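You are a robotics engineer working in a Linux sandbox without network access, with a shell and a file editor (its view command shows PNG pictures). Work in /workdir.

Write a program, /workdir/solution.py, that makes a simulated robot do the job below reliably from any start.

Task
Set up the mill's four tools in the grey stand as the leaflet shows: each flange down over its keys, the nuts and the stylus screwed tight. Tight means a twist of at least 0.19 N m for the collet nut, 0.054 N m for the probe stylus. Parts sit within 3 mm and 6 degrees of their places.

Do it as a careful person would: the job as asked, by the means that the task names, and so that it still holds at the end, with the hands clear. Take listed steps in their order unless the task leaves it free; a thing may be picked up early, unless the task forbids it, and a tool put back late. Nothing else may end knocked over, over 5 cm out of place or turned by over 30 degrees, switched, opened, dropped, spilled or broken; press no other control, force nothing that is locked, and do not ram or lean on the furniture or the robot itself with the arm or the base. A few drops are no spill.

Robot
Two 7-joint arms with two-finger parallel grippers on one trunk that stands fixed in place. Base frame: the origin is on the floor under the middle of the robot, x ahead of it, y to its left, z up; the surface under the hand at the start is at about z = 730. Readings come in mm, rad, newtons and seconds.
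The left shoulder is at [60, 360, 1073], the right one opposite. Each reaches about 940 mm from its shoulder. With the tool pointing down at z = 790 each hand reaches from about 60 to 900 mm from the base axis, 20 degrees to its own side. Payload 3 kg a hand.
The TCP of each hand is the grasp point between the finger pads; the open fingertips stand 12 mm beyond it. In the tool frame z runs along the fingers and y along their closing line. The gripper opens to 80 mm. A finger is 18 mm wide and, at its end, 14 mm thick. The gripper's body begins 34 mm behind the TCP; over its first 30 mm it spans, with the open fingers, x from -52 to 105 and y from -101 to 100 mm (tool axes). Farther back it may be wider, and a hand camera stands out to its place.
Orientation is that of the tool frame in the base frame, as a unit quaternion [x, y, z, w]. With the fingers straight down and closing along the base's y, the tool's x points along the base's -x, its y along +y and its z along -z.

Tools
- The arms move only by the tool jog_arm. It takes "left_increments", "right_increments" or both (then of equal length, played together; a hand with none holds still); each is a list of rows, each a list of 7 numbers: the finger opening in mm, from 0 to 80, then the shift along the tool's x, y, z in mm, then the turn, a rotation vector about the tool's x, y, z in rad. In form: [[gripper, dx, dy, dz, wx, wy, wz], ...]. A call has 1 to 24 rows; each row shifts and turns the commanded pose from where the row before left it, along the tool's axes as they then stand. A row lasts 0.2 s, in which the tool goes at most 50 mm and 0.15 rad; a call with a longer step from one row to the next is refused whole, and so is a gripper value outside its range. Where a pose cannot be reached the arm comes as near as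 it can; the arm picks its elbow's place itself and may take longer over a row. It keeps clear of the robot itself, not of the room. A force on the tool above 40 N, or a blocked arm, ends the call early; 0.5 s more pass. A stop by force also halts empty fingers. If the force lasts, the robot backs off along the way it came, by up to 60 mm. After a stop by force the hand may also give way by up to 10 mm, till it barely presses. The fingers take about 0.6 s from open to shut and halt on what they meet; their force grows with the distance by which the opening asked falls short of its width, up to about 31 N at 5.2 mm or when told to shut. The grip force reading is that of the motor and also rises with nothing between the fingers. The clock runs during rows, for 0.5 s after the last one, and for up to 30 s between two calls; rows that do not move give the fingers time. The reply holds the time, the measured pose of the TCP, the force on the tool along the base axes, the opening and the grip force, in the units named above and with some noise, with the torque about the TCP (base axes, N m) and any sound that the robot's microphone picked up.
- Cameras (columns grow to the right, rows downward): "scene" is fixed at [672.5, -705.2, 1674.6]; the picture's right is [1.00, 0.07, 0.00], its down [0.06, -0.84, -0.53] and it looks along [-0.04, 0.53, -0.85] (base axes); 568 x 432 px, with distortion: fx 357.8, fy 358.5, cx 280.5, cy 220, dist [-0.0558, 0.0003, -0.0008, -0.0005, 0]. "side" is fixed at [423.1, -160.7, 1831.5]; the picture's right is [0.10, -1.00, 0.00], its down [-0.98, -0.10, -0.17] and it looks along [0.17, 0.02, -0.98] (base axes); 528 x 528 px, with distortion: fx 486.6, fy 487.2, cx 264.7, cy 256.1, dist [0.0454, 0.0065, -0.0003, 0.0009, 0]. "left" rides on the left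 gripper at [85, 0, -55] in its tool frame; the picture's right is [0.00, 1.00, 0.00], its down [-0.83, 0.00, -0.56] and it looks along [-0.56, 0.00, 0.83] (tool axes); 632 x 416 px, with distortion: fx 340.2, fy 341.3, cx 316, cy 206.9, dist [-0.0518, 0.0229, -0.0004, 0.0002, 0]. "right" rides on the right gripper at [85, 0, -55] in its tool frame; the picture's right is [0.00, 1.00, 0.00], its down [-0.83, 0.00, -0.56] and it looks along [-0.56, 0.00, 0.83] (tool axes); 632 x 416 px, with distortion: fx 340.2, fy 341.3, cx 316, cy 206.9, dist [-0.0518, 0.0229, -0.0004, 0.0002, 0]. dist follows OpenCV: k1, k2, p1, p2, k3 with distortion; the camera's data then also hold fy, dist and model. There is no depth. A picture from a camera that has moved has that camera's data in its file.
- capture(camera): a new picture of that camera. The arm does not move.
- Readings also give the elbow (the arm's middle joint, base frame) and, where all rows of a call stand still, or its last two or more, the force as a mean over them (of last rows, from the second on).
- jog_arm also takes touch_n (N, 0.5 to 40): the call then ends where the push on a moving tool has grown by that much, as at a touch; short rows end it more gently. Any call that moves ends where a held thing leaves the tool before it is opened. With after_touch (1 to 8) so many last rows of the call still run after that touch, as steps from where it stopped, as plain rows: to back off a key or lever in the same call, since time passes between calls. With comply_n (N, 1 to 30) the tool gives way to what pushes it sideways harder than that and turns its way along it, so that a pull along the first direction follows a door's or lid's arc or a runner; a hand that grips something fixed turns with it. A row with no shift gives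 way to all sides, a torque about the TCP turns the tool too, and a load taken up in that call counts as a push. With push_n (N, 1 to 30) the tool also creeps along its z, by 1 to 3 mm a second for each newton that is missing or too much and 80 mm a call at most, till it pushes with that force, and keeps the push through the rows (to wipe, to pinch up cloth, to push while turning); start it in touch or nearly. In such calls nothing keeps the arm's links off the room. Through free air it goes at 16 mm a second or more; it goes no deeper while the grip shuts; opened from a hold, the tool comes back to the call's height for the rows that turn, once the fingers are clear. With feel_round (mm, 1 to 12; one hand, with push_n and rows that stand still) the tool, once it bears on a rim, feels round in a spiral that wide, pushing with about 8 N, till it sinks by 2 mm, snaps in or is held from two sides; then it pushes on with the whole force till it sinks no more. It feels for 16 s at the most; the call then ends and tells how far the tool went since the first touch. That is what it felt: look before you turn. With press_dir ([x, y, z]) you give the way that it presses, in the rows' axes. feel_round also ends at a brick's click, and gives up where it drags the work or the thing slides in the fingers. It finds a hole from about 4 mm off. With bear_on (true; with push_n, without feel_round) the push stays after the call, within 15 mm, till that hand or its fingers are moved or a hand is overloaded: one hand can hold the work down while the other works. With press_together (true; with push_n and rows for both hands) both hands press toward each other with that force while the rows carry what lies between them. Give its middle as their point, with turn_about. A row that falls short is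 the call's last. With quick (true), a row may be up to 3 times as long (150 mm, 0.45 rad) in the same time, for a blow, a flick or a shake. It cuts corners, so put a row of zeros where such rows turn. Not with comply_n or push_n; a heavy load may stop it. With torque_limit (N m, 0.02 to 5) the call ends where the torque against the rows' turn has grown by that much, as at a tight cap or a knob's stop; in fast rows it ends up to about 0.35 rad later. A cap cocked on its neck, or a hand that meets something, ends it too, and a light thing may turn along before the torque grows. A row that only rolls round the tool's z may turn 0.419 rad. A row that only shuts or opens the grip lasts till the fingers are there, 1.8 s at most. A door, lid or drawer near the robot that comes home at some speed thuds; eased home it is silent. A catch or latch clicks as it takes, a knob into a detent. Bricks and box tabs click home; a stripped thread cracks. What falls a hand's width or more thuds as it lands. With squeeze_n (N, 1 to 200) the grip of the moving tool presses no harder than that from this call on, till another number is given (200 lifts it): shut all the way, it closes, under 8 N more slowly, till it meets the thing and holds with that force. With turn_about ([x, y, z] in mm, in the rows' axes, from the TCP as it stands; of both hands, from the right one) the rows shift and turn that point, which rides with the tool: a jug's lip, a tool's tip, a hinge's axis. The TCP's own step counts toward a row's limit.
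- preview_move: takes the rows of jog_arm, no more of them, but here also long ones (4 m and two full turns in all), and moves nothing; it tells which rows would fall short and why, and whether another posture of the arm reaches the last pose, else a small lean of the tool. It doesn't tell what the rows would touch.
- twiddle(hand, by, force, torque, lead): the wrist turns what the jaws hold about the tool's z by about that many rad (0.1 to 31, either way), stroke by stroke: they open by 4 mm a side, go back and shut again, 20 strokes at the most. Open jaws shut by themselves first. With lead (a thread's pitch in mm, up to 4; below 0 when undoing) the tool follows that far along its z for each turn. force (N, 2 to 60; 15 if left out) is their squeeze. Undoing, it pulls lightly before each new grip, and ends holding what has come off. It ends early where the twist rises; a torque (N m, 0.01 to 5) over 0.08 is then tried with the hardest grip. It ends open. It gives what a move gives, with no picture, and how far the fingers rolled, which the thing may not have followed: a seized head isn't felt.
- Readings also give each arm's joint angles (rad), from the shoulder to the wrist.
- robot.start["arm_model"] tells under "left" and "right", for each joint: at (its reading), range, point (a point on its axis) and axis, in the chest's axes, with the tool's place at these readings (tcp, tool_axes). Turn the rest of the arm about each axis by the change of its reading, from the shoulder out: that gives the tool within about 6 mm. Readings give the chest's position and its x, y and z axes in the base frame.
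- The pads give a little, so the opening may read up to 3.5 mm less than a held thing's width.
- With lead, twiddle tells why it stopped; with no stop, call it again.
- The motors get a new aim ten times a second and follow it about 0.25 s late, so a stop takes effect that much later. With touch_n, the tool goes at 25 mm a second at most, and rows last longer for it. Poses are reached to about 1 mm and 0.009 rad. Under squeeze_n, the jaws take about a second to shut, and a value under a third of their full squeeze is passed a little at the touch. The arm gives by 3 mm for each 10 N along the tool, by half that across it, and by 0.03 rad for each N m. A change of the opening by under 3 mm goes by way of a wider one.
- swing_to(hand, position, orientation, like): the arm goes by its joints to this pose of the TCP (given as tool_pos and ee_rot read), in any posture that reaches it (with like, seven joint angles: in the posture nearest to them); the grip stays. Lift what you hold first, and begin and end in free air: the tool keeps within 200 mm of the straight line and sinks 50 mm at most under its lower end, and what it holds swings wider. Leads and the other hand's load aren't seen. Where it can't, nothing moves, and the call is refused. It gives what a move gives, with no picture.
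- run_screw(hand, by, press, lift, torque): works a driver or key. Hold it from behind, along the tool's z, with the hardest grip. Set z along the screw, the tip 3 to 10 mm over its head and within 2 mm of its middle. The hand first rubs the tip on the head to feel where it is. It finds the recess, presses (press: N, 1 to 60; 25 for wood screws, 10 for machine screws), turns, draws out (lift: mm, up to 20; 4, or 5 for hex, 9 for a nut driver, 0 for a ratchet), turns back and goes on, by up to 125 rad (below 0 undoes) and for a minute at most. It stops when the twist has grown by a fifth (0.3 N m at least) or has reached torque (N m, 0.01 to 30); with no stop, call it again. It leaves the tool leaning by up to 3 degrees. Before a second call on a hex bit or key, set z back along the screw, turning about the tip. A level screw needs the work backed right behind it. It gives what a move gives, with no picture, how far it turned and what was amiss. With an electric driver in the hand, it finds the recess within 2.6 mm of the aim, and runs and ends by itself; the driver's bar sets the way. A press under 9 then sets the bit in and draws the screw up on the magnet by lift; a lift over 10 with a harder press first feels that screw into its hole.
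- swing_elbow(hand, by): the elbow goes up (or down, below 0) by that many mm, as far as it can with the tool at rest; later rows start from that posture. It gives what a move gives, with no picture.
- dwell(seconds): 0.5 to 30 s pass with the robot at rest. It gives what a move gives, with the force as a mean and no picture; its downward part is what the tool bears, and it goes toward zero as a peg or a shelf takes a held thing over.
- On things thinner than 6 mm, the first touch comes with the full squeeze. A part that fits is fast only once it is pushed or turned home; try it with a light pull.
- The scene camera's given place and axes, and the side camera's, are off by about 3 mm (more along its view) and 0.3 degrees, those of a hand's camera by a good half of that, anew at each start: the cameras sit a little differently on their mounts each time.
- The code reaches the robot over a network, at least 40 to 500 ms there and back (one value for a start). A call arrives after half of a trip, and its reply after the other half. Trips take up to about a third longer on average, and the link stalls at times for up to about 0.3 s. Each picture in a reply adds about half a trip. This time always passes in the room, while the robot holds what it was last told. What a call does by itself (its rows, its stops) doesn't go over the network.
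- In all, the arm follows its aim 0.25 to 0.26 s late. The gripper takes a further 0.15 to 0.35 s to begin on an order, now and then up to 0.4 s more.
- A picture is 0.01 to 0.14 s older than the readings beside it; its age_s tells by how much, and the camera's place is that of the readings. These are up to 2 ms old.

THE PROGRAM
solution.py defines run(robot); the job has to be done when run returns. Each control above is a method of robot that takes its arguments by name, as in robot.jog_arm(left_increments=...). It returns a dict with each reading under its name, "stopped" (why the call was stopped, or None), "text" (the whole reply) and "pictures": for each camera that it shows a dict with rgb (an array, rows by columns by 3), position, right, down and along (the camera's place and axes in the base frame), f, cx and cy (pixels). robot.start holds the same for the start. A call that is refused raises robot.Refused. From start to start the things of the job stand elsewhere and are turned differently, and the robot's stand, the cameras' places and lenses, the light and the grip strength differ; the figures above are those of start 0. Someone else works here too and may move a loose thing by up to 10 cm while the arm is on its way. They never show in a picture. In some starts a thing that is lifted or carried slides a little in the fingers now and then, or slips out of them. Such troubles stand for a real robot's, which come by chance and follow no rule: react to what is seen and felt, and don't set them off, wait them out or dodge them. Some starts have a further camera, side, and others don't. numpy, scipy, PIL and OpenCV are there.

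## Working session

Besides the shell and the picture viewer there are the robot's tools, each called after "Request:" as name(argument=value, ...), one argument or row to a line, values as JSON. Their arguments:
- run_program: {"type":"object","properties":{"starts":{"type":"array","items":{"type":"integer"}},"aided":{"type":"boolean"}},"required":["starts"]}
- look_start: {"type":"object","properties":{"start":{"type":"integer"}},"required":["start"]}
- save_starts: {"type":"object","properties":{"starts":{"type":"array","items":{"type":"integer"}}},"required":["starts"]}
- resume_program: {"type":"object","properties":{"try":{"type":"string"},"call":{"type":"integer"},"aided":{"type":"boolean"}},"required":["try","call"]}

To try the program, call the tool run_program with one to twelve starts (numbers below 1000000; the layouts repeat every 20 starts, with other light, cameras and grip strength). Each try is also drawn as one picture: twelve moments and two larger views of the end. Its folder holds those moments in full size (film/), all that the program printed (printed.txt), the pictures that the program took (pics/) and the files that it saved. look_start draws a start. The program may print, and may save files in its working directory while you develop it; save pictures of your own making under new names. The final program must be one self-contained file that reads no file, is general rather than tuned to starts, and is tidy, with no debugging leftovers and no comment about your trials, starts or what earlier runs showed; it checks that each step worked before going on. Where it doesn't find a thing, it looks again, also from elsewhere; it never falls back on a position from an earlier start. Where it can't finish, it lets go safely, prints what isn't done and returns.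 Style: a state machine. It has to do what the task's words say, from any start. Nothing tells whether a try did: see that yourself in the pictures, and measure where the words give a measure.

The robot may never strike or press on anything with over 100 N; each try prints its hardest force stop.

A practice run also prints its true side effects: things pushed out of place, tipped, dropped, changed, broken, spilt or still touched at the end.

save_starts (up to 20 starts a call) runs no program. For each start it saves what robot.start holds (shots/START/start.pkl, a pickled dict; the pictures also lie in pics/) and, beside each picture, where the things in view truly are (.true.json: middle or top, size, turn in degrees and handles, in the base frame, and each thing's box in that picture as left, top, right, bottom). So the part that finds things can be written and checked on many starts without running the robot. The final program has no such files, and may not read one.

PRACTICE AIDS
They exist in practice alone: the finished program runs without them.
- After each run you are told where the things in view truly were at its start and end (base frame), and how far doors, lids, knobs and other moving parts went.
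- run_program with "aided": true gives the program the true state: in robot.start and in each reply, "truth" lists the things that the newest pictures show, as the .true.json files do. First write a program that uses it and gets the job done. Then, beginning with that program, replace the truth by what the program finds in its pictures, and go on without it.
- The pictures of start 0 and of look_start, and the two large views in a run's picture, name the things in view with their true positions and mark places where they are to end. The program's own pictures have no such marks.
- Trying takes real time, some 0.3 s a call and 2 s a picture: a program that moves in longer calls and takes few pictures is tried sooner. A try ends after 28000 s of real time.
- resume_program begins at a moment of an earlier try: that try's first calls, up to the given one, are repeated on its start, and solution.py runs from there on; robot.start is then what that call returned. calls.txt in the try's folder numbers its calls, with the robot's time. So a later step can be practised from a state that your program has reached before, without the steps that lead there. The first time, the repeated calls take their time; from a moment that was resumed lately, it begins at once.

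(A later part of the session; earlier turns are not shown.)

```bash
cd /workdir && ls && wc -l src/*.py && cat src/a_geometry.py src/b_models.py
```

```text
cams.pkl
data.py
exp
geo.py
held.py
lab.py
mont.py
pics
runs
shots
solution.py
src
start0
t_b.py
t_col.py
t_find.py
t_hunt.py
t_ov.py
t_prof.py
t_rect.py
t_room.py
t_sec.py
t_stand.py
t_stand2.py
t_stand3.py
v
   88 src/a_geometry.py
  196 src/b_models.py
  189 src/c_pictures.py
  165 src/d_finding.py
  191 src/e_world.py
  145 src/f_arm.py
  974 total
import functools
import math
from collections import namedtuple
from typing import NamedTuple

import cv2
import numpy as np
from scipy import ndimage
from scipy.spatial.transform import Rotation

UP = np.array([0.0, 0.0, 1.0])


# ---------------------------------------------------------------- geometry

def unit(vector):
    vector = np.asarray(vector, float)
    return vector / np.maximum(np.linalg.norm(vector, axis=-1, keepdims=True), 1e-9)


def heading(degrees):
    angle = np.radians(degrees)
    return np.stack([np.cos(angle), np.sin(angle), np.zeros_like(angle)], -1)


def bearing(vector):
    return math.degrees(math.atan2(vector[1], vector[0]))


def wrap(degrees, period=360.0):
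    return (degrees + period / 2) % period - period / 2


def tilt(axis):
    return math.degrees(math.acos(np.clip(axis[2], -1, 1)))


def turned(rotvec):
    return cv2.Rodrigues(np.asarray(rotvec, float))[0]


def frame_along(axis, towards):
    """Rows x, y, z of the frame with z along the axis and x on the side of `towards`."""
    side = unit(np.cross(axis, np.asarray(towards) + [1e-4, 2e-4, 0.0]))
    return np.stack([np.cross(side, axis), side, np.broadcast_to(axis, side.shape)], -2)


def steps(low, high, spacing):
    return np.linspace(low, high, max(2, math.ceil(abs(high - low) / spacing) + 1))


def grid(*ranges):
    return np.stack(np.meshgrid(*ranges, indexing="ij"), -1).reshape(-1, len(ranges))


def ramp(value, zero, one):
    return np.clip((value - zero) / (one - zero), 0.0, 1.0)


Frame = namedtuple("Frame", "place axes")


def to_base(frame, points):
    return frame.place + points @ frame.axes


def to_local(frame, points):
    return (points - frame.place) @ frame.axes.T


Edges = namedtuple("Edges", "points tangents weights")


def join_edges(pieces):
    return Edges(*(np.concatenate(column) for column in zip(*pieces)))


def line_edges(start, end, spacing, weight=1.0):
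    start, end = np.asarray(start, float), np.asarray(end, float)
    count = max(1, round(np.linalg.norm(end - start) / spacing))
    share = (np.arange(count)[:, None] + 0.5) / count
    return Edges(start + share * (end - start), np.tile(unit(end - start), (count, 1)), np.full(count, weight))


def circle_edges(centre, radius, spacing):
    count = max(8, round(2 * math.pi * radius / spacing))
    angles = (np.arange(count) + 0.5) * 360.0 / count
    return Edges(centre + radius * heading(angles), heading(angles + 90), np.ones(count))


# ---------------------------------------------------------------- the hand

SHOULDER = np.array([60.0, -360.0, 1073.0])
CAMERA_PLACE = np.array([85.0, 0.0, -55.0])


class Pose(namedtuple("Pose", "place yaw pitch")):
    """A pose of the hand whose closing line is level. Pitch leans the fingertips away from the camera."""

    @property
    def axes(self):
        """The tool's x, y and z as rows."""
        forward, cos, sin = heading(self.yaw), math.cos(math.radians(self.pitch)), math.sin(math.radians(self.pitch))
        return np.array([-cos * forward - sin * UP, heading(self.yaw + 90), sin * forward - cos * UP])

    def shifted(self, shift):
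        return self._replace(place=self.place + shift)

    def raised(self, height):
        return self.shifted(height * UP)


# ---------------------------------------------------------------- the parts' shapes

class Solid:
    """A turned shape: corners (radius, height, paint of the next face), from the foot up the outside."""

    def __init__(self, *profile):
        self.corners = np.array([corner[:2] for corner in profile], float)
        self.paints = [corner[2] for corner in profile]
        self.radius, self.length = self.corners.max(0)
        self.spacing = math.sqrt(self.radius * self.length) / 14
        self.sides = np.roll(self.corners, -1, 0) - self.corners
        self.normals = unit(self.sides[:, ::-1] * [1, -1])
        section = np.zeros((int(4 * self.length) + 12, int(8 * self.radius) + 12), np.uint8)
        self.zero = np.array([section.shape[1] // 2, 6])
        for mirror in (-4, 4):
            cv2.fillPoly(section, [(self.corners * [mirror, 4] + self.zero).round().astype(np.int32)], 1)
        self.core = cv2.erode(section, np.ones((5, 5), np.uint8))
        self.looks = {}

    @functools.lru_cache(maxsize=None)
    def skin(self, spacing):
        """Points all over the surface."""
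        rings = [corner + share * side for corner, side in zip(self.corners, self.sides)
                 for share in steps(0, 1, spacing / np.linalg.norm(side))[:-1]]
        return np.concatenate([circle_edges(height * UP, radius, spacing).points for radius, height in rings])

    def seen(self, points, eye):
        """Which points are not hidden by the solid itself."""
        way = points[:, None] + unit(eye - points)[:, None] * np.geomspace(1, 1.5 * self.length, 48)[:, None]
        column = np.minimum(4 * np.hypot(way[..., 0], way[..., 1]) + self.zero[0], self.core.shape[1] - 1)
        row = np.clip(4 * way[..., 2] + self.zero[1], 0, self.core.shape[0] - 1)
        return ~self.core[row.astype(int), column.astype(int)].any(1)

    def facing(self, face, points, eye):
        outward = unit(points * [1, 1, 0])
        return ((self.normals[face, 0] * outward + self.normals[face, 1] * UP) * unit(eye - points)).sum(1)

    def outline(self, eye, floor=-1.0, spacing=None):
        """The edges seen from `eye`, given in the solid's frame, that lie above the height `floor`."""
        spacing, pieces = spacing or self.spacing, []
        away, side = math.hypot(*eye[:2]), bearing(eye)
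        for k, (radius, height) in enumerate(self.corners):
            if radius > 0:
                rim = circle_edges(height * UP, radius, spacing)
                fronts = [self.facing(face, rim.points, eye) > 0 for face in (k - 1, k)]
                sharp = self.normals[k - 1] @ self.normals[k] < 0.8
                inner = 0.8 if self.paints[k - 1] != self.paints[k] else 0.3 * sharp
                weights = np.where(fronts[0] != fronts[1], 1.0, inner * fronts[0])
                pieces.append(rim._replace(weights=weights))
            outward, upward = self.normals[k]
            cosine = (radius - upward * (eye[2] - height) / outward) / max(away, 1e-6) if outward > 0.05 else 2
            if abs(cosine) < 1 and np.linalg.norm(self.sides[k]) > 0.7 * spacing:
                for sign in (-1, 1):
                    span = np.array([heading(side + sign * math.degrees(math.acos(cosine))), UP])
                    pieces.append(line_edges(self.corners[k] @ span, (self.corners[k] + self.sides[k]) @ span, spacing))
        edges = join_edges(pieces)
        weights = edges.weights * np.linalg.norm(np.cross(edges.tangents, unit(eye - edges.points)), axis=1)
        keep = (weights > 0.05) & (edges.points[:, 2] > floor)
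        keep[keep] = self.seen(edges.points[keep], eye)
        return Edges(edges.points[keep], edges.tangents[keep], weights[keep])

    def patches(self, eye, floor):
        """Points on the faces seen from `eye`, by paint, with the area that each stands for."""
        found = {}
        for k, paint in enumerate(self.paints):
            count = math.ceil(np.linalg.norm(self.sides[k]) / (2 * self.spacing))
            for share in (np.arange(count) + 0.5) / count if paint else ():
                radius, height = self.corners[k] + share * self.sides[k]
                points = circle_edges(height * UP, radius, 2 * self.spacing).points
                area = self.facing(k, points, eye) * radius * np.linalg.norm(self.sides[k]) / count / len(points)
                keep = (area > 0) & (height > floor) & self.seen(points, eye)
                found.setdefault(paint, []).append(np.c_[points[keep], area[keep]])
        return {paint: np.concatenate(rows) for paint, rows in found.items() if sum(map(len, rows))}

    def look(self, slant, floor):
        """A thinned outline and paint samples, for an eye `slant` degrees off the axis on the x side."""
        if (slant, floor) not in self.looks:
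            eye = self.length / 2 * UP + 250 * np.array([math.sin(math.radians(slant)), 0, math.cos(math.radians(slant))])
            edges = self.outline(eye, floor)
            chosen = thinned(edges.weights, 64)
            patches = {paint: (rows[thinned(rows[:, 3], 16), :3], rows[:, 3].sum() ** 0.3)
                       for paint, rows in self.patches(eye, floor).items()}
            self.looks[slant, floor] = edges.points[chosen], edges.tangents[chosen], patches
        return self.looks[slant, floor]


def thinned(weights, count):
    total = np.cumsum(weights)
    return np.searchsorted(total, (np.arange(count) + 0.5) / count * total[-1]) if len(total) else []


def holder_shape(*nose):
    return Solid((0, 0, "steel"), (7.5, 0, "steel"), (7.5, 6, "steel"), (5, 8, "steel"), (5, 16, "steel"),
                 (11, 17, "steel"), (12.7, 22, "steel"), (22.2, 87, "steel"), (31.2, 87, "steel"), (31.4, 96, "steel"),
                 (27, 99, "steel"), (27, 102, "steel"), (31.3, 104.6, "steel"), (30.8, 112.6, "steel"), *nose)


def collet_shape(paint, bore):
    return Solid((bore, 0, "steel"), (9.2, 0, "steel"), (12.2, 21.4, paint), (12.3, 30.3, paint), (10.5, 30.5, paint),
                 (10.3, 34.5, paint), (bore + 0.4, 34.5, None))


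def cutter_shape(paint, radius, length, point):
    return Solid((0, 0, paint), (radius, 0, paint), (radius, 0.5 * length, paint),
                 (radius - 0.4, length - point, paint), (0, length, None))


CHUCK = holder_shape((18.7, 112.7, "black"), (18.7, 122, "black"), (15.6, 125, "black"), (16, 135, "steel"),
                     (15.8, 144.5, "black"), (15.2, 146.3, "black"), (13, 146.4, "black"), (13, 125, "black"),
                     (0, 125, None))
PROBE = holder_shape((21.6, 112.7, "black"), (21.6, 145, "red"), (21.6, 151, "red"), (15, 156, "red"), (9, 156, "steel"),
                     (8.8, 165.5, "steel"), (3.6, 165.5, None), (3.5, 158, None), (0, 158, None))
NUT = Solid((16, 0.2, "black"), (21, 0.3, "black"), (20.8, 21, "black"), (18, 24.5, "black"), (11.4, 24.5, "black"),
            (11, 20, "black"), (16, 20, "black"))
STYLUS = Solid((0, 0, "steel"), (3, 0, "steel"), (3, 7, "steel"), (7, 7, "steel"), (6.9, 21.5, "steel"),
               (2, 23, "steel"), (2, 43.4, "red"), (2.9, 45.7, "red"), (1.7, 48, "red"), (0, 48.7, None))


# ---------------------------------------------------------------- the fixtures

class Fixture:
    """A flat-topped thing bolted to the bench. Its frame lies in the middle of its top, x along its length."""

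    def __init__(self, paint, half_length, half_width, height):
        self.paint, self.half, self.height = paint, np.array([half_length, half_width]), height
        self.frame = None

    def corners(self, extra=(0, 0)):
        return to_base(self.frame, np.c_[(self.half + extra) * [[1, 1], [1, -1], [-1, -1], [-1, 1]], np.zeros(4)])

    def covers(self, points):
        return (np.abs(to_local(self.frame, points)[..., :2]) < self.half).all(-1)

    def outline(self, view, frame):
        eye, pieces = to_local(frame, view.eye), []
        for k in (0, 1):
            for sign in (-1, 1):
                middle, along = sign * (self.half[k] - 0.2) * np.eye(3)[k], (self.half[1 - k] - 10) * np.eye(3)[1 - k]
                pieces.append(line_edges(middle - along - 0.4 * UP, middle + along - 0.4 * UP, 6,
                                         float(sign * eye[k] < self.half[k] - 18)))
        return join_edges(pieces)


class Stand(Fixture):
    POCKETS = np.array([-123.0, -41.0, 41.0, 123.0])[:, None] * [1, 0, 0]
    KEYS = np.concatenate([POCKETS + [-28.5, 0, 7.7], POCKETS + [28.5, 0, 7.7]])
    LABELS = ("red", "green", "blue")

    def __init__(self):
        super().__init__("slate", 172, 48, 92)

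    def pocket(self, number):
        return to_base(self.frame, self.POCKETS[number])

    def outline(self, view, frame):
        eye, pieces = to_local(frame, view.eye), [super().outline(view, frame)]
        for pocket in self.POCKETS[1:3]:
            rim = circle_edges(pocket - 0.4 * UP, 22.7, 4)
            outward = unit(rim.points - pocket)
            pieces.append(rim._replace(weights=1.0 * (outward @ unit(eye - pocket) > 0.15) * (abs(outward[:, 1]) > 0.55)))
        for key in self.KEYS:
            for k, half in enumerate((4.5, 6.0)):
                for sign in (-1, 1):
                    middle, along = key + sign * half * np.eye(3)[k], 3.5 * np.eye(3)[1 - k]
                    pieces.append(line_edges(middle - along, middle + along, 3.5, float(sign * (eye - key)[k] < 0)))
        return join_edges(pieces)

    def label_score(self, views):
        """How well the coloured labels show on the front of the first three pockets."""
        patch = grid(steps(-10, 10, 4), [-49.0], steps(-18, -6, 4))
        return max(np.mean([view.paint(paint, to_base(self.frame, pocket + patch))
                            for paint, pocket in zip(self.LABELS, self.POCKETS)]) for view in views)
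```

```bash
cd /workdir && cat src/c_pictures.py src/d_finding.py
```

```text
# ---------------------------------------------------------------- pictures

PAINTS = ("red", "green", "blue", "gold", "black", "steel", "slate", "white")


class Camera:
    """What is learnt about the hand camera: its white point and the errors of its stated place."""

    def __init__(self):
        self.white = np.full(3, 220.0)
        self.offset = np.zeros(3)
        self.mount = np.zeros(6)

    def align(self, views):
        """Ties the camera's stated places to the readings of the hand, which is what the arm is steered by."""
        self.offset = np.mean([to_base(view.hand, CAMERA_PLACE) - view.place for view in views], 0)

    def balance(self, views):
        pixels = np.concatenate([view.rgb[::2, ::2].reshape(-1, 3) for view in views])
        pale = pixels.min(1)
        self.white = pixels[pale >= np.percentile(pale, 97)].mean(0)
        for view in views:
            view.cache.clear()


class View:
    """One picture, with the maps that shapes are matched against."""

    def __init__(self, picture, camera, hand, opening):
        self.camera, self.hand, self.rgb, self.cache = camera, hand, picture["rgb"], {}
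        self.place = np.array(picture["position"], float)
        self.axes = np.array([picture["right"], picture["down"], picture["along"]], float)
        self.focal = np.array([picture["f"], picture.get("fy", picture["f"])])
        self.middle = np.array([picture["cx"], picture["cy"]])
        self.distortion = np.array(picture.get("dist", np.zeros(5)), float)
        self.clear = np.zeros(self.rgb.shape[:2], np.uint8)
        self.clear[3:-3, 3:-3] = 1
        for side in (-1, 1):
            for thickness, depths in ((14.5, (-7, 12.5)), (28, (-36, -7))):
                box = grid((-10, 10), side * (opening / 2 + np.array([-1, thickness])), depths)
                corners = self.project(to_base(hand, box), distort=False)
                cv2.fillConvexPoly(self.clear, cv2.convexHull(corners.round().astype(np.int32)), 0)

    def pose(self, mount=None):
        mount = self.camera.mount if mount is None else mount
        return self.place + self.camera.offset + mount[:3] @ self.axes, turned(mount[3:]) @ self.axes

    @property
    def eye(self):
        return self.pose()[0]

    def project(self, points, mount=None, distort=True):
        eye, axes = self.pose(mount)
        seen = (points - eye) @ axes.T
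        flat = np.clip(seen[..., :2] / np.maximum(seen[..., 2:], 1.0), -3, 3)
        if distort:
            k1, k2, p1, p2, k3 = self.distortion
            x, y = flat[..., 0], flat[..., 1]
            rr = np.minimum(x * x + y * y, 1.6)
            scale = 1 + rr * (k1 + rr * (k2 + rr * k3))
            flat = np.stack([x * scale + 2 * p1 * x * y + p2 * (rr + 2 * x * x),
                             y * scale + 2 * p2 * x * y + p1 * (rr + 2 * y * y)], -1)
        return flat * self.focal + self.middle

    def ground(self, pixels, height):
        """Where the rays through these pixels cross the given height."""
        eye, axes = self.pose()
        flat = ((pixels - self.middle) / self.focal).reshape(-1, 1, 2)
        flat = cv2.undistortPoints(flat, np.eye(3), self.distortion).reshape(-1, 2)
        rays = np.c_[flat, np.ones(len(flat))] @ axes
        return eye + rays * ((height - eye[2]) / np.minimum(rays[:, 2], -0.05))[:, None]

    def read(self, image, pixels):
        """The image's values at the nearest pixels; its border stands for what lies outside."""
        rows, columns = image.shape[:2]
        index = np.rint(pixels).astype(int)
        return image[np.clip(index[..., 1], 0, rows - 1), np.clip(index[..., 0], 0, columns - 1)]

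    def paint(self, name, points):
        pixels = self.project(points)
        return self.read(self.paints[..., PAINTS.index(name)], pixels) * self.read(self.clear, pixels)

    def cached(self, key, make):
        if key not in self.cache:
            self.cache[key] = make()
        return self.cache[key]

    @property
    def colours(self):
        return self.cached("colours", lambda: cv2.GaussianBlur(
            (self.rgb / self.camera.white).astype(np.float32), (0, 0), 0.7))

    @property
    def paints(self):
        """How well each pixel fits each paint, from 0 to 1."""
        def make():
            r, g, b = np.moveaxis(self.colours, -1, 0)
            value = self.colours.max(-1)
            scale = value + 0.04
            strength = (value - self.colours.min(-1)) / scale
            return np.stack([
                ramp((r - np.maximum(g, b)) / scale, 0.2, 0.38) * ramp((g - b) / scale, 0.22, 0.12),
                ramp((g - np.maximum(r, b)) / scale, 0.08, 0.25),
                ramp((b - r) / scale, 0.2, 0.36) * ramp((b - g) / scale, 0.08, 0.18),
                ramp((g - b) / scale, 0.29, 0.42) * ramp((r - g) / scale, -0.1, 0.0),
                ramp(value, 0.38, 0.22) * ramp(strength, 0.45, 0.25),
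                ramp(value, 0.2, 0.35) * ramp(strength, 0.4, 0.15),
                ramp((b - r) / scale, -0.03, 0.05) * ramp(value, 0.75, 0.6) * ramp(value, 0.12, 0.2),
                ramp(value, 0.33, 0.45) * ramp(strength, 0.26, 0.17) * ramp((b - r) / scale, 0.08, 0.03),
            ], -1)
        return self.cached("paints", make)

    def grain(self, blur):
        """Direction of the edges as (cos, sin) of twice their normal's angle, faded where they are faint."""
        def make():
            tone = cv2.GaussianBlur(np.sqrt(self.colours), (0, 0), blur)
            gx, gy = (cv2.Sobel(tone, cv2.CV_32F, *order, scale=0.125) for order in ((1, 0), (0, 1)))
            xx, yy, xy = (gx * gx).sum(-1), (gy * gy).sum(-1), (gx * gy).sum(-1)
            return np.stack([xx - yy, 2 * xy], -1) / (xx + yy + (0.03 / (blur + 0.5)) ** 2)[..., None]
        return self.cached(blur, make)

    def normals(self, points, tangents, mount=None):
        pixels = self.project(points, mount)
        along = unit(self.project(points + 0.2 * tangents, mount) - pixels)
        return pixels, np.stack([-along[..., 1], along[..., 0]], -1)

    def nearest_edges(self, pixels, normals, reach):
        """For each pixel: the offset along its normal to the likeliest edge, and how distinct that is."""
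        offsets = np.arange(-reach - 1.0, reach + 1.01, 0.25)
        where = (pixels[:, None] + offsets[:, None] * normals[:, None]).astype(np.float32)
        profile = cv2.remap(self.colours, where[..., 0], where[..., 1], cv2.INTER_CUBIC)
        slope = np.linalg.norm(profile[:, 4:] - profile[:, :-4], axis=-1) / np.sqrt(
            np.maximum(profile.mean((1, 2)), 0.1))[:, None]
        offsets = offsets[2:-2]
        before, peak, after = slope[:, :-2], slope[:, 1:-1], slope[:, 2:]
        merit = peak * ((peak >= before) & (peak > after)) * np.exp(-0.5 * (offsets[1:-1] / (0.7 * reach)) ** 2)
        best = (np.arange(len(pixels)), merit.argmax(1))
        bend = np.maximum(2 * peak[best] - before[best] - after[best], 1e-6)
        offset = offsets[1:-1][best[1]] + 0.25 * np.clip(0.5 * (after[best] - before[best]) / bend, -1, 1)
        return offset, ramp(peak[best], 0.015, 0.08) * (merit[best] > 0)


Fit = namedtuple("Fit", "frame mount support")


def fit_edges(outline, frame, views, slack, mount_slack=0.0, reaches=(4, 2.5, 2, 1.5, 1.5)):
    """Moves a rigid model until its edges lie on those of the pictures.

    outline(view, frame) gives the visible edges in the model's own frame. slack is how far each of the three
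    shifts and three turns (in that frame) may be off, 0 for not at all; mount_slack likewise for the camera.
    """
    slack = np.r_[slack, np.broadcast_to(mount_slack, 6)]
    free = np.flatnonzero(slack)
    mount = views[0].camera.mount

    def placed(state):
        return Fit(Frame(to_base(frame, state[:3]), turned(state[3:6]).T @ frame.axes), mount + state[6:], 0.0)

    def misses(state, matches):
        now = placed(state)
        return np.concatenate([((view.project(to_base(now.frame, points), now.mount) - goals) * normals).sum(1)
                               for view, points, goals, normals, _, _ in matches])

    state, support = np.zeros(12), 0.0
    for reach in reaches:
        now, matches = placed(state), []
        for view in views:
            edges = outline(view, now.frame)
            pixels, normals = view.normals(to_base(now.frame, edges.points), edges.tangents @ now.frame.axes, now.mount)
            use = (view.read(view.clear, pixels) > 0) & (edges.weights > 0)
            if use.any():
                offset, distinct = view.nearest_edges(pixels[use], normals[use], reach)
                matches.append((view, edges.points[use], pixels[use] + offset[:, None] * normals[use], normals[use],
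                                distinct, edges.weights[use]))
        if not matches:
            break
        distinct, weights = (np.concatenate([match[k] for match in matches]) for k in (4, 5))
        miss = misses(state, matches)
        slopes = np.stack([(misses(state + 1e-4 * np.eye(12)[k], matches) - miss) / 1e-4 for k in free], 1)
        for _ in range(6):
            trust = distinct * weights / (1 + (miss / (0.3 * reach)) ** 2)
            step = -np.linalg.solve(slopes.T @ (slopes * trust[:, None]) + np.diag(slack[free] ** -2.0),
                                    slopes.T @ (trust * miss) + state[free] / slack[free] ** 2)
            state[free] += step
            miss = miss + slopes @ step
        support = float(np.average(ramp(distinct, 0, 0.4) * ramp(np.abs(miss), 1.3, 0.7), weights=weights))
    return placed(state)._replace(support=support)


# ---------------------------------------------------------------- finding things

AREA = ((250.0, 1050.0), (-950.0, 550.0))


def plan_view(views, paint, height, cell):
    """The paint as it would lie at that height, seen from above; rows run along x, columns along y."""
    xs, ys = (np.arange(*span, cell) for span in AREA)
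    points = grid(xs, ys, [height])
    total = sum(view.paint(paint, points) for view in views)
    count = sum(view.read(view.clear, view.project(points)) for view in views)
    return (total / np.maximum(count, 1)).reshape(len(xs), len(ys)).astype(np.float32)


def find_fixture(fixture, views, bench):
    """Looks for a patch of the fixture's paint and size, and fits its outline. True if it is there."""
    cell, top = 4.0, bench + fixture.height
    painted = plan_view(views, fixture.paint, top, cell)
    brass = plan_view(views, "gold", top + 8, cell) if isinstance(fixture, Stand) else None
    offsets = cell * np.arange(-50, 51)
    best = (-np.inf, None)
    for yaw in range(0, 180, 3):
        axes = frame_along(UP, heading(yaw))
        local = (grid(offsets, offsets, [0.0]) @ axes.T).reshape(len(offsets), len(offsets), 3)[..., :2]
        beyond = (np.abs(local) - fixture.half).max(-1)
        inside, outside = (beyond < 0) & (beyond > -14), (beyond > 0) & (beyond < 14)
        score = cv2.filter2D(painted, -1, inside / inside.sum() - outside / outside.sum())
        if brass is not None:
            keys = (np.abs(local[..., None, :] - Stand.KEYS[:, :2]).max(-1) < 5).any(-1)
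            score += 0.5 * cv2.filter2D(brass, -1, keys / keys.sum())
        spot = np.unravel_index(score.argmax(), score.shape)
        if score[spot] > best[0]:
            best = score[spot], Frame(np.r_[np.array(AREA)[:, 0] + cell * np.array(spot), top], axes)
    fit = fit_edges(fixture.outline, best[1], views, (5, 5, 0, 0, 0, 0.05), reaches=(7, 5, 3, 2, 2))
    if best[0] > 0.3 and fit.support > 0.4:
        fixture.frame = fit.frame
    return fixture.frame is not None


def likeness(solid, centres, axes, views, floor, blur):
    """How much the pictures look like the solid at each of these poses, from 0 to about 1."""
    axes = np.broadcast_to(axes, centres.shape)
    feet = centres - axes * solid.length / 2
    total, shown = np.zeros(len(centres)), np.zeros(len(centres))
    for view in views:
        towards = unit(view.eye - centres)
        frames = frame_along(axes, towards)
        slants = 6 * np.rint(np.degrees(np.arccos(np.clip((axes * towards).sum(1), -1, 1))) / 6).astype(int)
        slants[view.read(view.clear, view.project(centres + axes * floor / 2)) == 0] = -1
        for slant in np.unique(slants[slants >= 0]):
            these = slants == slant
            points, tangents, patches = solid.look(slant, floor)
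            if not len(points):
                continue
            pixels, normals = view.normals(feet[these, None] + points @ frames[these], tangents @ frames[these])
            grain, clear = view.read(view.grain(blur), pixels), view.read(view.clear, pixels)
            nx, ny = normals[..., 0], normals[..., 1]
            edges = ((grain[..., 0] * (nx * nx - ny * ny) + grain[..., 1] * 2 * nx * ny) * clear).mean(1)
            paint = np.average([view.paint(name, feet[these, None] + spots @ frames[these]).mean(1)
                                for name, (spots, _) in patches.items()],
                               0, [weight for _, weight in patches.values()])
            total[these] += edges * (0.25 + 0.75 * paint)
            shown[these] += clear.mean(1)
    return total / (shown + 0.1)


Sighting = namedtuple("Sighting", "score foot axis floor")


def peaks(solid, centres, axes, scores, count):
    """The indices of the best poses that differ from each other."""
    axes, left, chosen = np.broadcast_to(axes, centres.shape), scores.copy(), []
    while len(chosen) < count and left.max() > 0.05:
        chosen.append(left.argmax())
        near = np.linalg.norm(centres - centres[chosen[-1]], axis=1) < max(6.0, 0.4 * solid.radius)
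        left[near & (axes @ axes[chosen[-1]] > 0.95)] = 0
    return chosen


def polish(solid, foot, axis, floor, views, slack):
    """Fits one pose to the pictures' edges. slack is (sideways, lengthways, tilt)."""
    def outline(view, frame):
        return solid.outline(to_local(frame, view.eye), floor)

    sideways, lengthways, lean = slack
    frame = fit_edges(outline, Frame(foot, frame_along(axis, heading(0))), views,
                      (sideways, sideways, lengthways, lean, lean, 0)).frame
    axis = frame.axes[2]
    score = likeness(solid, (frame.place + axis * solid.length / 2)[None], axis, views, floor, 0.7)[0]
    return Sighting(float(score), frame.place, axis, floor)


def sightings(solid, centres, axes, floor, views, slack, count):
    """The best fits that start from the likeliest of the given poses, best first."""
    if not len(centres):
        return []
    axes = np.broadcast_to(axes, centres.shape)
    scores = np.concatenate([likeness(solid, centres[k:k + 4000], axes[k:k + 4000], views, floor, 1.5)
                             for k in range(0, len(centres), 4000)])
    found = [polish(solid, centres[k] - axes[k] * solid.length / 2, axes[k], floor, views, slack)
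             for k in peaks(solid, centres, axes, scores, count)]
    return sorted(found, key=lambda sighting: -sighting.score)


def slot_bearing(foot, views):
    """The direction of the two drive slots in the flange of an upright holder."""
    angles = np.arange(0.0, 180.0, 0.5)
    walls = join_edges([line_edges((sign * 23.5, side * 8, 112.6), (sign * 29.5, side * 8, 112.6), 1.0)
                        for sign in (-1, 1) for side in (-1, 1)])
    frames = frame_along(UP, heading(angles))
    score = np.zeros(len(angles))
    for view in views:
        points = foot + walls.points @ frames
        beside = (-np.sign(walls.points[:, 1:2]) * [0, 1.5, 0]) @ frames
        inside, outside = (view.paint("steel", points + sign * beside) for sign in (1, -1))
        pixels, normals = view.normals(points, walls.tangents @ frames)
        grain = view.read(view.grain(0.7), pixels)
        nx, ny = normals[..., 0], normals[..., 1]
        edges = grain[..., 0] * (nx * nx - ny * ny) + grain[..., 1] * 2 * nx * ny
        score += (np.maximum(edges, 0) * np.maximum(outside - inside + 0.2, 0)).mean(1)
    return float(angles[ndimage.gaussian_filter1d(score, 3, mode="wrap").argmax()])


def rest_height(solid, axes):
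    """How high the solid's middle is when it touches a level surface with its axis in these directions."""
    sine = np.sqrt(np.maximum(1 - axes[:, 2:] ** 2, 0))
    return (solid.corners[:, 0] * sine - (solid.corners[:, 1] - solid.length / 2) * axes[:, 2:]).max(1)


def hunt(solid, spots, views, count, tries=8000):
    """Searches for the solid in any attitude over these points of the surface under it; best fits first."""
    random = np.random.default_rng(0)
    rise = random.choice([90.0, -90.0, 0.0, np.nan], tries, p=[0.1, 0.05, 0.55, 0.3])
    askew = np.isnan(rise)
    rise[askew] = random.uniform(-40, 85, askew.sum())
    axes = heading(random.uniform(0, 360, tries)) * np.cos(np.radians(rise))[:, None]
    axes[:, 2] = np.sin(np.radians(rise))
    centres = spots[random.integers(len(spots), size=tries)]
    centres[:, 2] += rest_height(solid, axes) + askew * random.uniform(-8, 12, tries)
    reach = np.linalg.norm(views[0].eye - spots.mean(0)) / views[0].focal[0]
    for blur, keep in ((3.0, 40), (2.0, 24), (1.5, 3 * count)):
        best = peaks(solid, centres, axes, likeness(solid, centres, axes, views, -1, blur), keep)
        if not best:
            return []
        jitter = random.normal(size=(2, len(best), 60, 3)) * np.linspace(0, 1.5, 60)[:, None] * blur * reach
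        centres = (centres[best, None] + jitter[0]).reshape(-1, 3)
        axes = unit(axes[best, None] + jitter[1] * 2 / solid.length).reshape(-1, 3)
    centres, axes = np.r_[centres, centres], np.r_[axes, -axes]
    return sightings(solid, centres, axes, -1, views, (3, 3, 0.1), count)


def fluted_end_up(solid, sighting, views):
    """Whether a cutter's far end shows more pattern than its foot, as it does the right way round."""
    pattern = np.zeros(2)
    for view in views:
        frame = Frame(sighting.foot, frame_along(sighting.axis, view.eye - sighting.foot))
        for end, span in enumerate(((0.08, 0.4), (0.6, 0.92))):
            lines = solid.radius * heading(steps(-50, 50, 10))[:, None] + \
                    steps(*(solid.length * np.array(span)), 1.5)[:, None] * UP
            pixels = view.project(to_base(frame, lines))
            tone = np.sqrt(view.read(view.colours, pixels).mean(-1))
            pattern[end] += np.median(np.abs(tone[:, 2:] - tone[:, :-2]).mean(1))
    return pattern[1] > pattern[0]
```

```bash
cd /workdir && cat src/e_world.py src/f_arm.py
```

```text
# ---------------------------------------------------------------- the job's parts

class Kind(NamedTuple):
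    """What there is to know about a sort of part. Heights on the part count from its foot."""
    name: str
    solid: Solid
    sink: float          # how deep it stands in the rack or tray
    grip: float          # height of the TCP for a grip from above
    width: float         # width at that grip
    body: tuple          # span of heights that a leaning hand may grip
    mouth: float         # heights of its foot above the stand's top: where it enters its place,
    touch: float         # where it comes to rest,
    seat: float          # and where it ends
    hidden: float        # how much of it is then out of sight
    twist: float = 0.0   # N m that it is tightened with


def holder_kind(name, solid, width):
    return Kind(name, solid, 87, 141, width, (87, 113), 0, -87, -87, 87)


def collet_kind(paint, bore):
    return Kind(f"{paint} collet", collet_shape(paint, bore), 8, 35, 25, (21, 31), 60, 38, 38, 22.5)


def cutter_kind(name, paint, width, length, point):
    solid = cutter_shape(paint, width / 2, length, point)
    return Kind(name, solid, 20, length - 10, width, (30, length - point), 73, 38, 38, 35)


CHUCK_KIND, PROBE_KIND = holder_kind("chuck", CHUCK, 31.5), holder_kind("probe", PROBE, 43.5)
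HOLDERS = (CHUCK_KIND, PROBE_KIND)
COLLETS = (collet_kind("red", 8), collet_kind("green", 6), collet_kind("blue", 4))
CUTTERS = (cutter_kind("end mill", "gold", 16, 74, 0.5), cutter_kind("chamfer mill", "black", 12, 70, 5.5),
           cutter_kind("drill", "steel", 8, 80, 2.6))
NUT_KIND = Kind("nut", NUT, 0, 25, 42, (1, 21), 73, 59, 50, 0, twist=0.32)
STYLUS_KIND = Kind("stylus", STYLUS, 7, 22, 14, (7, 21.5), 79, 77, 72, 7, twist=0.085)

# The leaflet's steps, as (kind of part, pocket).
LEAFLET = ([(CHUCK_KIND, pocket) for pocket in range(3)] + [(PROBE_KIND, 3)]
           + [(kind, pocket) for row in (COLLETS, CUTTERS, [NUT_KIND] * 3) for pocket, kind in enumerate(row)]
           + [(STYLUS_KIND, 3)])


class Part:
    """One part and where it was last seen. `foot` is None while its place is not known."""

    def __init__(self, kind):
        self.kind, self.solid = kind, kind.solid
        self.foot, self.axis, self.floor = None, UP, -1
        self.slot = 0.0
        self.pocket = None

    def seen_as(self, sighting):
        self.foot, self.axis, self.floor = sighting.foot, sighting.axis, sighting.floor

    def at(self, height):
        return self.foot + height * self.axis

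    @property
    def middle(self):
        """The middle of what can be seen of it."""
        return self.at((self.solid.length + max(self.floor, 0)) / 2)

    def skin(self, spacing):
        return to_base(Frame(self.foot, frame_along(self.axis, heading(0))), self.solid.skin(spacing))


# ---------------------------------------------------------------- room to move

@functools.lru_cache(maxsize=None)
def hand_skin(opening):
    """Points on the outside of the hand and wrist, in the tool's frame."""
    def slab(xs, ys, z, filled=False):
        points = grid(steps(*xs, 2.5), steps(*ys, 2.5), [z])
        return points if filled else points[np.isin(points[:, 0], xs) | np.isin(points[:, 1], ys)]

    slabs = []
    for z in steps(12, -34, 2.5):
        thickness = 14 + 13 * ramp(z, 2, -22)
        slabs += [slab((-9, 9), (side * opening / 2, side * (opening / 2 + thickness)), z, z == 12) for side in (-1, 1)]
    for z in steps(-34, -100, 2.5):
        half = 18.5 + 13 * ramp(z, -34, -85)
        slabs.append(slab((-half, half), (-102, 102), z, z == -34))
    for xs, front, back in (((-52, -25), -43, -80), ((70, 107), -45, -95), ((25, 70), -58, -95)):
        slabs += [slab(xs, (-18, 18), z, z == front) for z in steps(front, back, 2.5)]
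    slabs += [circle_edges(z * UP, 48 + 17 * ramp(z, -130, -170), 5).points for z in steps(-100, -320, 5)]
    return np.concatenate(slabs)


def underside(points, pitch):
    """The lowest of these tool-frame points over each small square, for a hand at yaw 0 and this pitch."""
    points = points @ Pose(0, 0, pitch).axes
    points = points[points[:, 2].argsort()]
    return points[np.unique(np.rint(points[:, :2] / 2.5) @ [1000, 1], return_index=True)[1]]


@functools.lru_cache(maxsize=None)
def hand_underside(opening, pitch):
    return underside(hand_skin(opening), pitch)


class Relief:
    """The height of whatever stands on each square millimetre of the bench."""
    CORNER = np.array(AREA)[:, 0]

    def __init__(self, heights):
        self.heights = heights

    @classmethod
    def cells(cls, points):
        cells = np.clip(np.rint(points[..., :2] - cls.CORNER), 0, np.ptp(AREA, axis=1) - 1).astype(int)
        return cells[..., 0], cells[..., 1]

    def at(self, points):
        return self.heights[self.cells(points)]

    def widened(self, margin):
        reach = np.arange(-int(margin), int(margin) + 1)
        return Relief(cv2.dilate(self.heights, (np.hypot(*np.meshgrid(reach, reach)) <= margin).astype(np.uint8)))

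    def add(self, part):
        points = part.skin(0.7)
        np.maximum.at(self.heights, self.cells(points), points[:, 2])
        return self

    def lowest(self, pose, opening, load=None):
        """How low the TCP may go over the pose's spot. `load` is the tool-frame skin of what is held."""
        points = hand_underside(round(opening), round(pose.pitch))
        if load is not None:
            points = np.concatenate([points, load @ Pose(0, 0, pose.pitch).axes])
        points = points @ np.array([heading(pose.yaw), heading(pose.yaw + 90), UP])
        return float((self.at(pose.place + points) - points[:, 2]).max())

    def room(self, pose, opening, load=None):
        return pose.place[2] - self.lowest(pose, opening, load)

    def hides(self, point, eye):
        way = point + unit(eye - point) * steps(10, 200, 4)[:, None]
        return bool((self.at(way) > way[:, 2] + 1).any())


class World:
    """The bench with its fixtures and parts."""

    def __init__(self):
        self.bench = 730.0
        self.stand, self.rack, self.tray = Stand(), Fixture("gold", 84, 80, 92), Fixture("white", 94, 92, 24)
        self.parts = [Part(kind) for kind, _ in LEAFLET]

    @property
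    def fixtures(self):
        return [fixture for fixture in (self.tray, self.rack, self.stand) if fixture.frame is not None]

    def home(self, kind):
        return self.rack if kind in HOLDERS else self.tray

    def surface(self, points):
        """The points dropped onto the fixture or the bench under them."""
        heights = np.full(points.shape[:-1], self.bench)
        for fixture in self.fixtures:
            heights = np.where(fixture.covers(points), fixture.frame.place[2], heights)
        return np.concatenate([points[..., :2], heights[..., None]], -1)

    def relief(self, without=None):
        relief = Relief(np.full(np.ptp(AREA, axis=1).astype(int), self.bench, np.float32))
        for fixture in self.fixtures:
            feet = [(fixture.corners((14, 0)), self.bench + 7)] if fixture is not self.tray else []
            for corners, height in feet + [(fixture.corners(), fixture.frame.place[2])]:
                cv2.fillConvexPoly(relief.heights, np.stack(Relief.cells(corners)[::-1], 1).astype(np.int32), height)
        for part in self.parts:
            if part is not without and part.foot is not None:
                relief.add(part)
        return relief

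    def taken(self, sighting, part):
        """Whether the sighting lies where another part is known to be."""
        middle = sighting.foot + sighting.axis * (part.solid.length + max(sighting.floor, 0)) / 2
        for other in self.parts:
            if other is not part and other.foot is not None:
                along = np.clip((middle - other.foot) @ other.axis, 0, other.solid.length)
                if np.linalg.norm(middle - other.at(along)) < other.solid.radius * 0.8 + 2:
                    return True
        return False

    def lane(self, point):
        """The point of the free strip in front of the stand that lies nearest to this one."""
        local = to_local(self.stand.frame, point)
        return to_base(self.stand.frame, np.array([local[0], 115 * np.sign(to_local(self.stand.frame, SHOULDER)[1]), 0]))


# ---------------------------------------------------------------- the arm

class Trouble(Exception):
    """A step did not go as planned."""


class Dropped(Trouble):
    """The held part has left the fingers."""


def between(start, end, stride, turn=8.0):
    """Poses from just after `start` to `end`, at most `stride` mm and `turn` degrees apart."""
    shift, yaw, pitch = end.place - start.place, end.yaw - start.yaw, end.pitch - start.pitch
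    count = max(1, math.ceil(max(np.linalg.norm(shift) / stride, math.hypot(yaw, pitch) / turn)))
    return [Pose(start.place + share * shift, start.yaw + share * yaw, start.pitch + share * pitch)
            for share in np.arange(1, count + 1) / count]


def rows_through(frame, poses, grip):
    rows = []
    for pose in poses:
        turn = Rotation.from_matrix(frame.axes @ pose.axes.T).as_rotvec()
        rows.append([round(float(value), 6) for value in (grip, *to_local(frame, pose.place), *turn)])
        frame = pose
    return rows


def yaw_range(place):
    """The yaws that the right wrist can take over this place."""
    middle = bearing(place - SHOULDER) + 42
    return middle - 146, middle + 146


class Arm:
    """One arm. `aim` is its commanded pose, which rows count from; `frame` is the measured one."""
    STOPS = (("left the tool", "lost"), ("as much as was asked", "touch"), ("torque grew", "twist"))

    def __init__(self, robot, side):
        self.robot, self.side, self.reply = robot, side, robot.start
        self.grip, self.holding = 80.0, False
        self.aim, self.yaw = self.frame, 0.0

    def reading(self, name):
        return np.array(self.reply[f"{self.side}_{name}"], float)

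    @property
    def frame(self):
        return Frame(self.reading("tool_pos"), Rotation.from_quat(self.reading("ee_rot")).as_matrix().T)

    @property
    def opening(self):
        return float(self.reading("opening"))

    @property
    def pose(self):
        axes = self.aim.axes
        pitch = round(math.degrees(math.atan2(-axes[0, 2], -axes[2, 2])), 6)
        return Pose(self.aim.place, self.yaw + wrap(bearing(axes[1]) - 90 - self.yaw), pitch)

    def jog(self, rows, **options):
        """Plays rows. Returns None, or why they ended early: lost, touch, twist or blocked."""
        self.reply = self.robot.jog_arm(**{f"{self.side}_increments": rows}, **options)
        if self.reply["stopped"] is None and "out of reach" not in self.reply["text"]:
            return None
        return next((name for words, name in self.STOPS if words in self.reply["text"]), "blocked")

    def play(self, poses, about=None, **options):
        """Goes through the poses, a row each. `about` is a tool-frame point that the rows only turn around."""
        for first in range(0, len(poses), 24):
            batch, start = poses[first:first + 24], self.aim
            rows = rows_through(start, batch, self.grip)
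            if about is not None:
                rows = [[row[0], 0.0, 0.0, 0.0, *row[4:]] for row in rows]
                options["turn_about"] = [float(value) for value in about]
            stop = self.jog(rows, **options)
            self.aim, self.yaw = batch[-1], batch[-1].yaw
            if stop or "push_n" in options:
                now = self.frame
                self.aim, self.yaw = now, max(batch, key=lambda pose: (pose.axes * now.axes).sum()).yaw
                if stop == "touch":
                    way = [start] + batch
                    k = min(range(len(batch)), key=lambda k: np.linalg.norm(way[k].place + way[k + 1].place - 2 * now.place))
                    line = unit(way[k + 1].place - way[k].place)
                    self.aim = batch[k].shifted(line * ((now.place - batch[k].place) @ line))
            self.check_hold(stop)
            if stop:
                return stop
        return None

    def check_hold(self, stop):
        if self.holding and stop == "lost":
            self.jog([[0.0] * 7])
        if self.holding and self.opening < 2.5:
            self.holding = False
            raise Dropped("it slipped out of the fingers")

    def move(self, poses, **options):
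        """As play, for a way that should be free."""
        stop = self.play(poses, **options)
        if stop:
            raise Trouble(f"the arm was stopped ({stop})")

    def feel(self, pose, force, stride=5.0):
        """Goes slowly to the pose. True if it touches something on the way."""
        stop = self.play(between(self.pose, pose, stride), touch_n=force)
        if stop not in (None, "touch"):
            raise Trouble(f"the arm was stopped ({stop})")
        return stop == "touch"

    def settle(self):
        """Takes the measured place as the commanded one; right only after a slow move through free air."""
        self.aim = Frame(self.frame.place, self.aim.axes)

    def open(self, opening):
        self.grip, self.holding = float(min(opening, 80)), False
        self.jog([[self.grip] + [0.0] * 6])

    def shut(self):
        self.grip = 0.0
        self.jog([[0.0] * 7])
        self.holding = self.opening > 2.5

    def twist(self):
        """The torque about the vertical, averaged over a short rest."""
        readings = [self.reading("ft_torque")[2]]
        for _ in range(2):
            self.reply = self.robot.dwell(seconds=0.5)
            readings.append(self.reading("ft_torque")[2])
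        return float(np.mean(readings))

    def can_reach(self, *poses):
        way = [self.pose]
        for pose in poses:
            way += between(way[-1], pose, 400, 60)
        try:
            reply = self.robot.preview_move(**{f"{self.side}_increments": rows_through(self.aim, way[1:], self.grip)})
        except self.robot.Refused:
            return False
        return "fall short" not in reply["text"]

    def look(self, camera):
        self.reply = self.robot.capture(camera=self.side)
        return View(self.reply["pictures"][self.side], camera, self.frame, self.opening)
```

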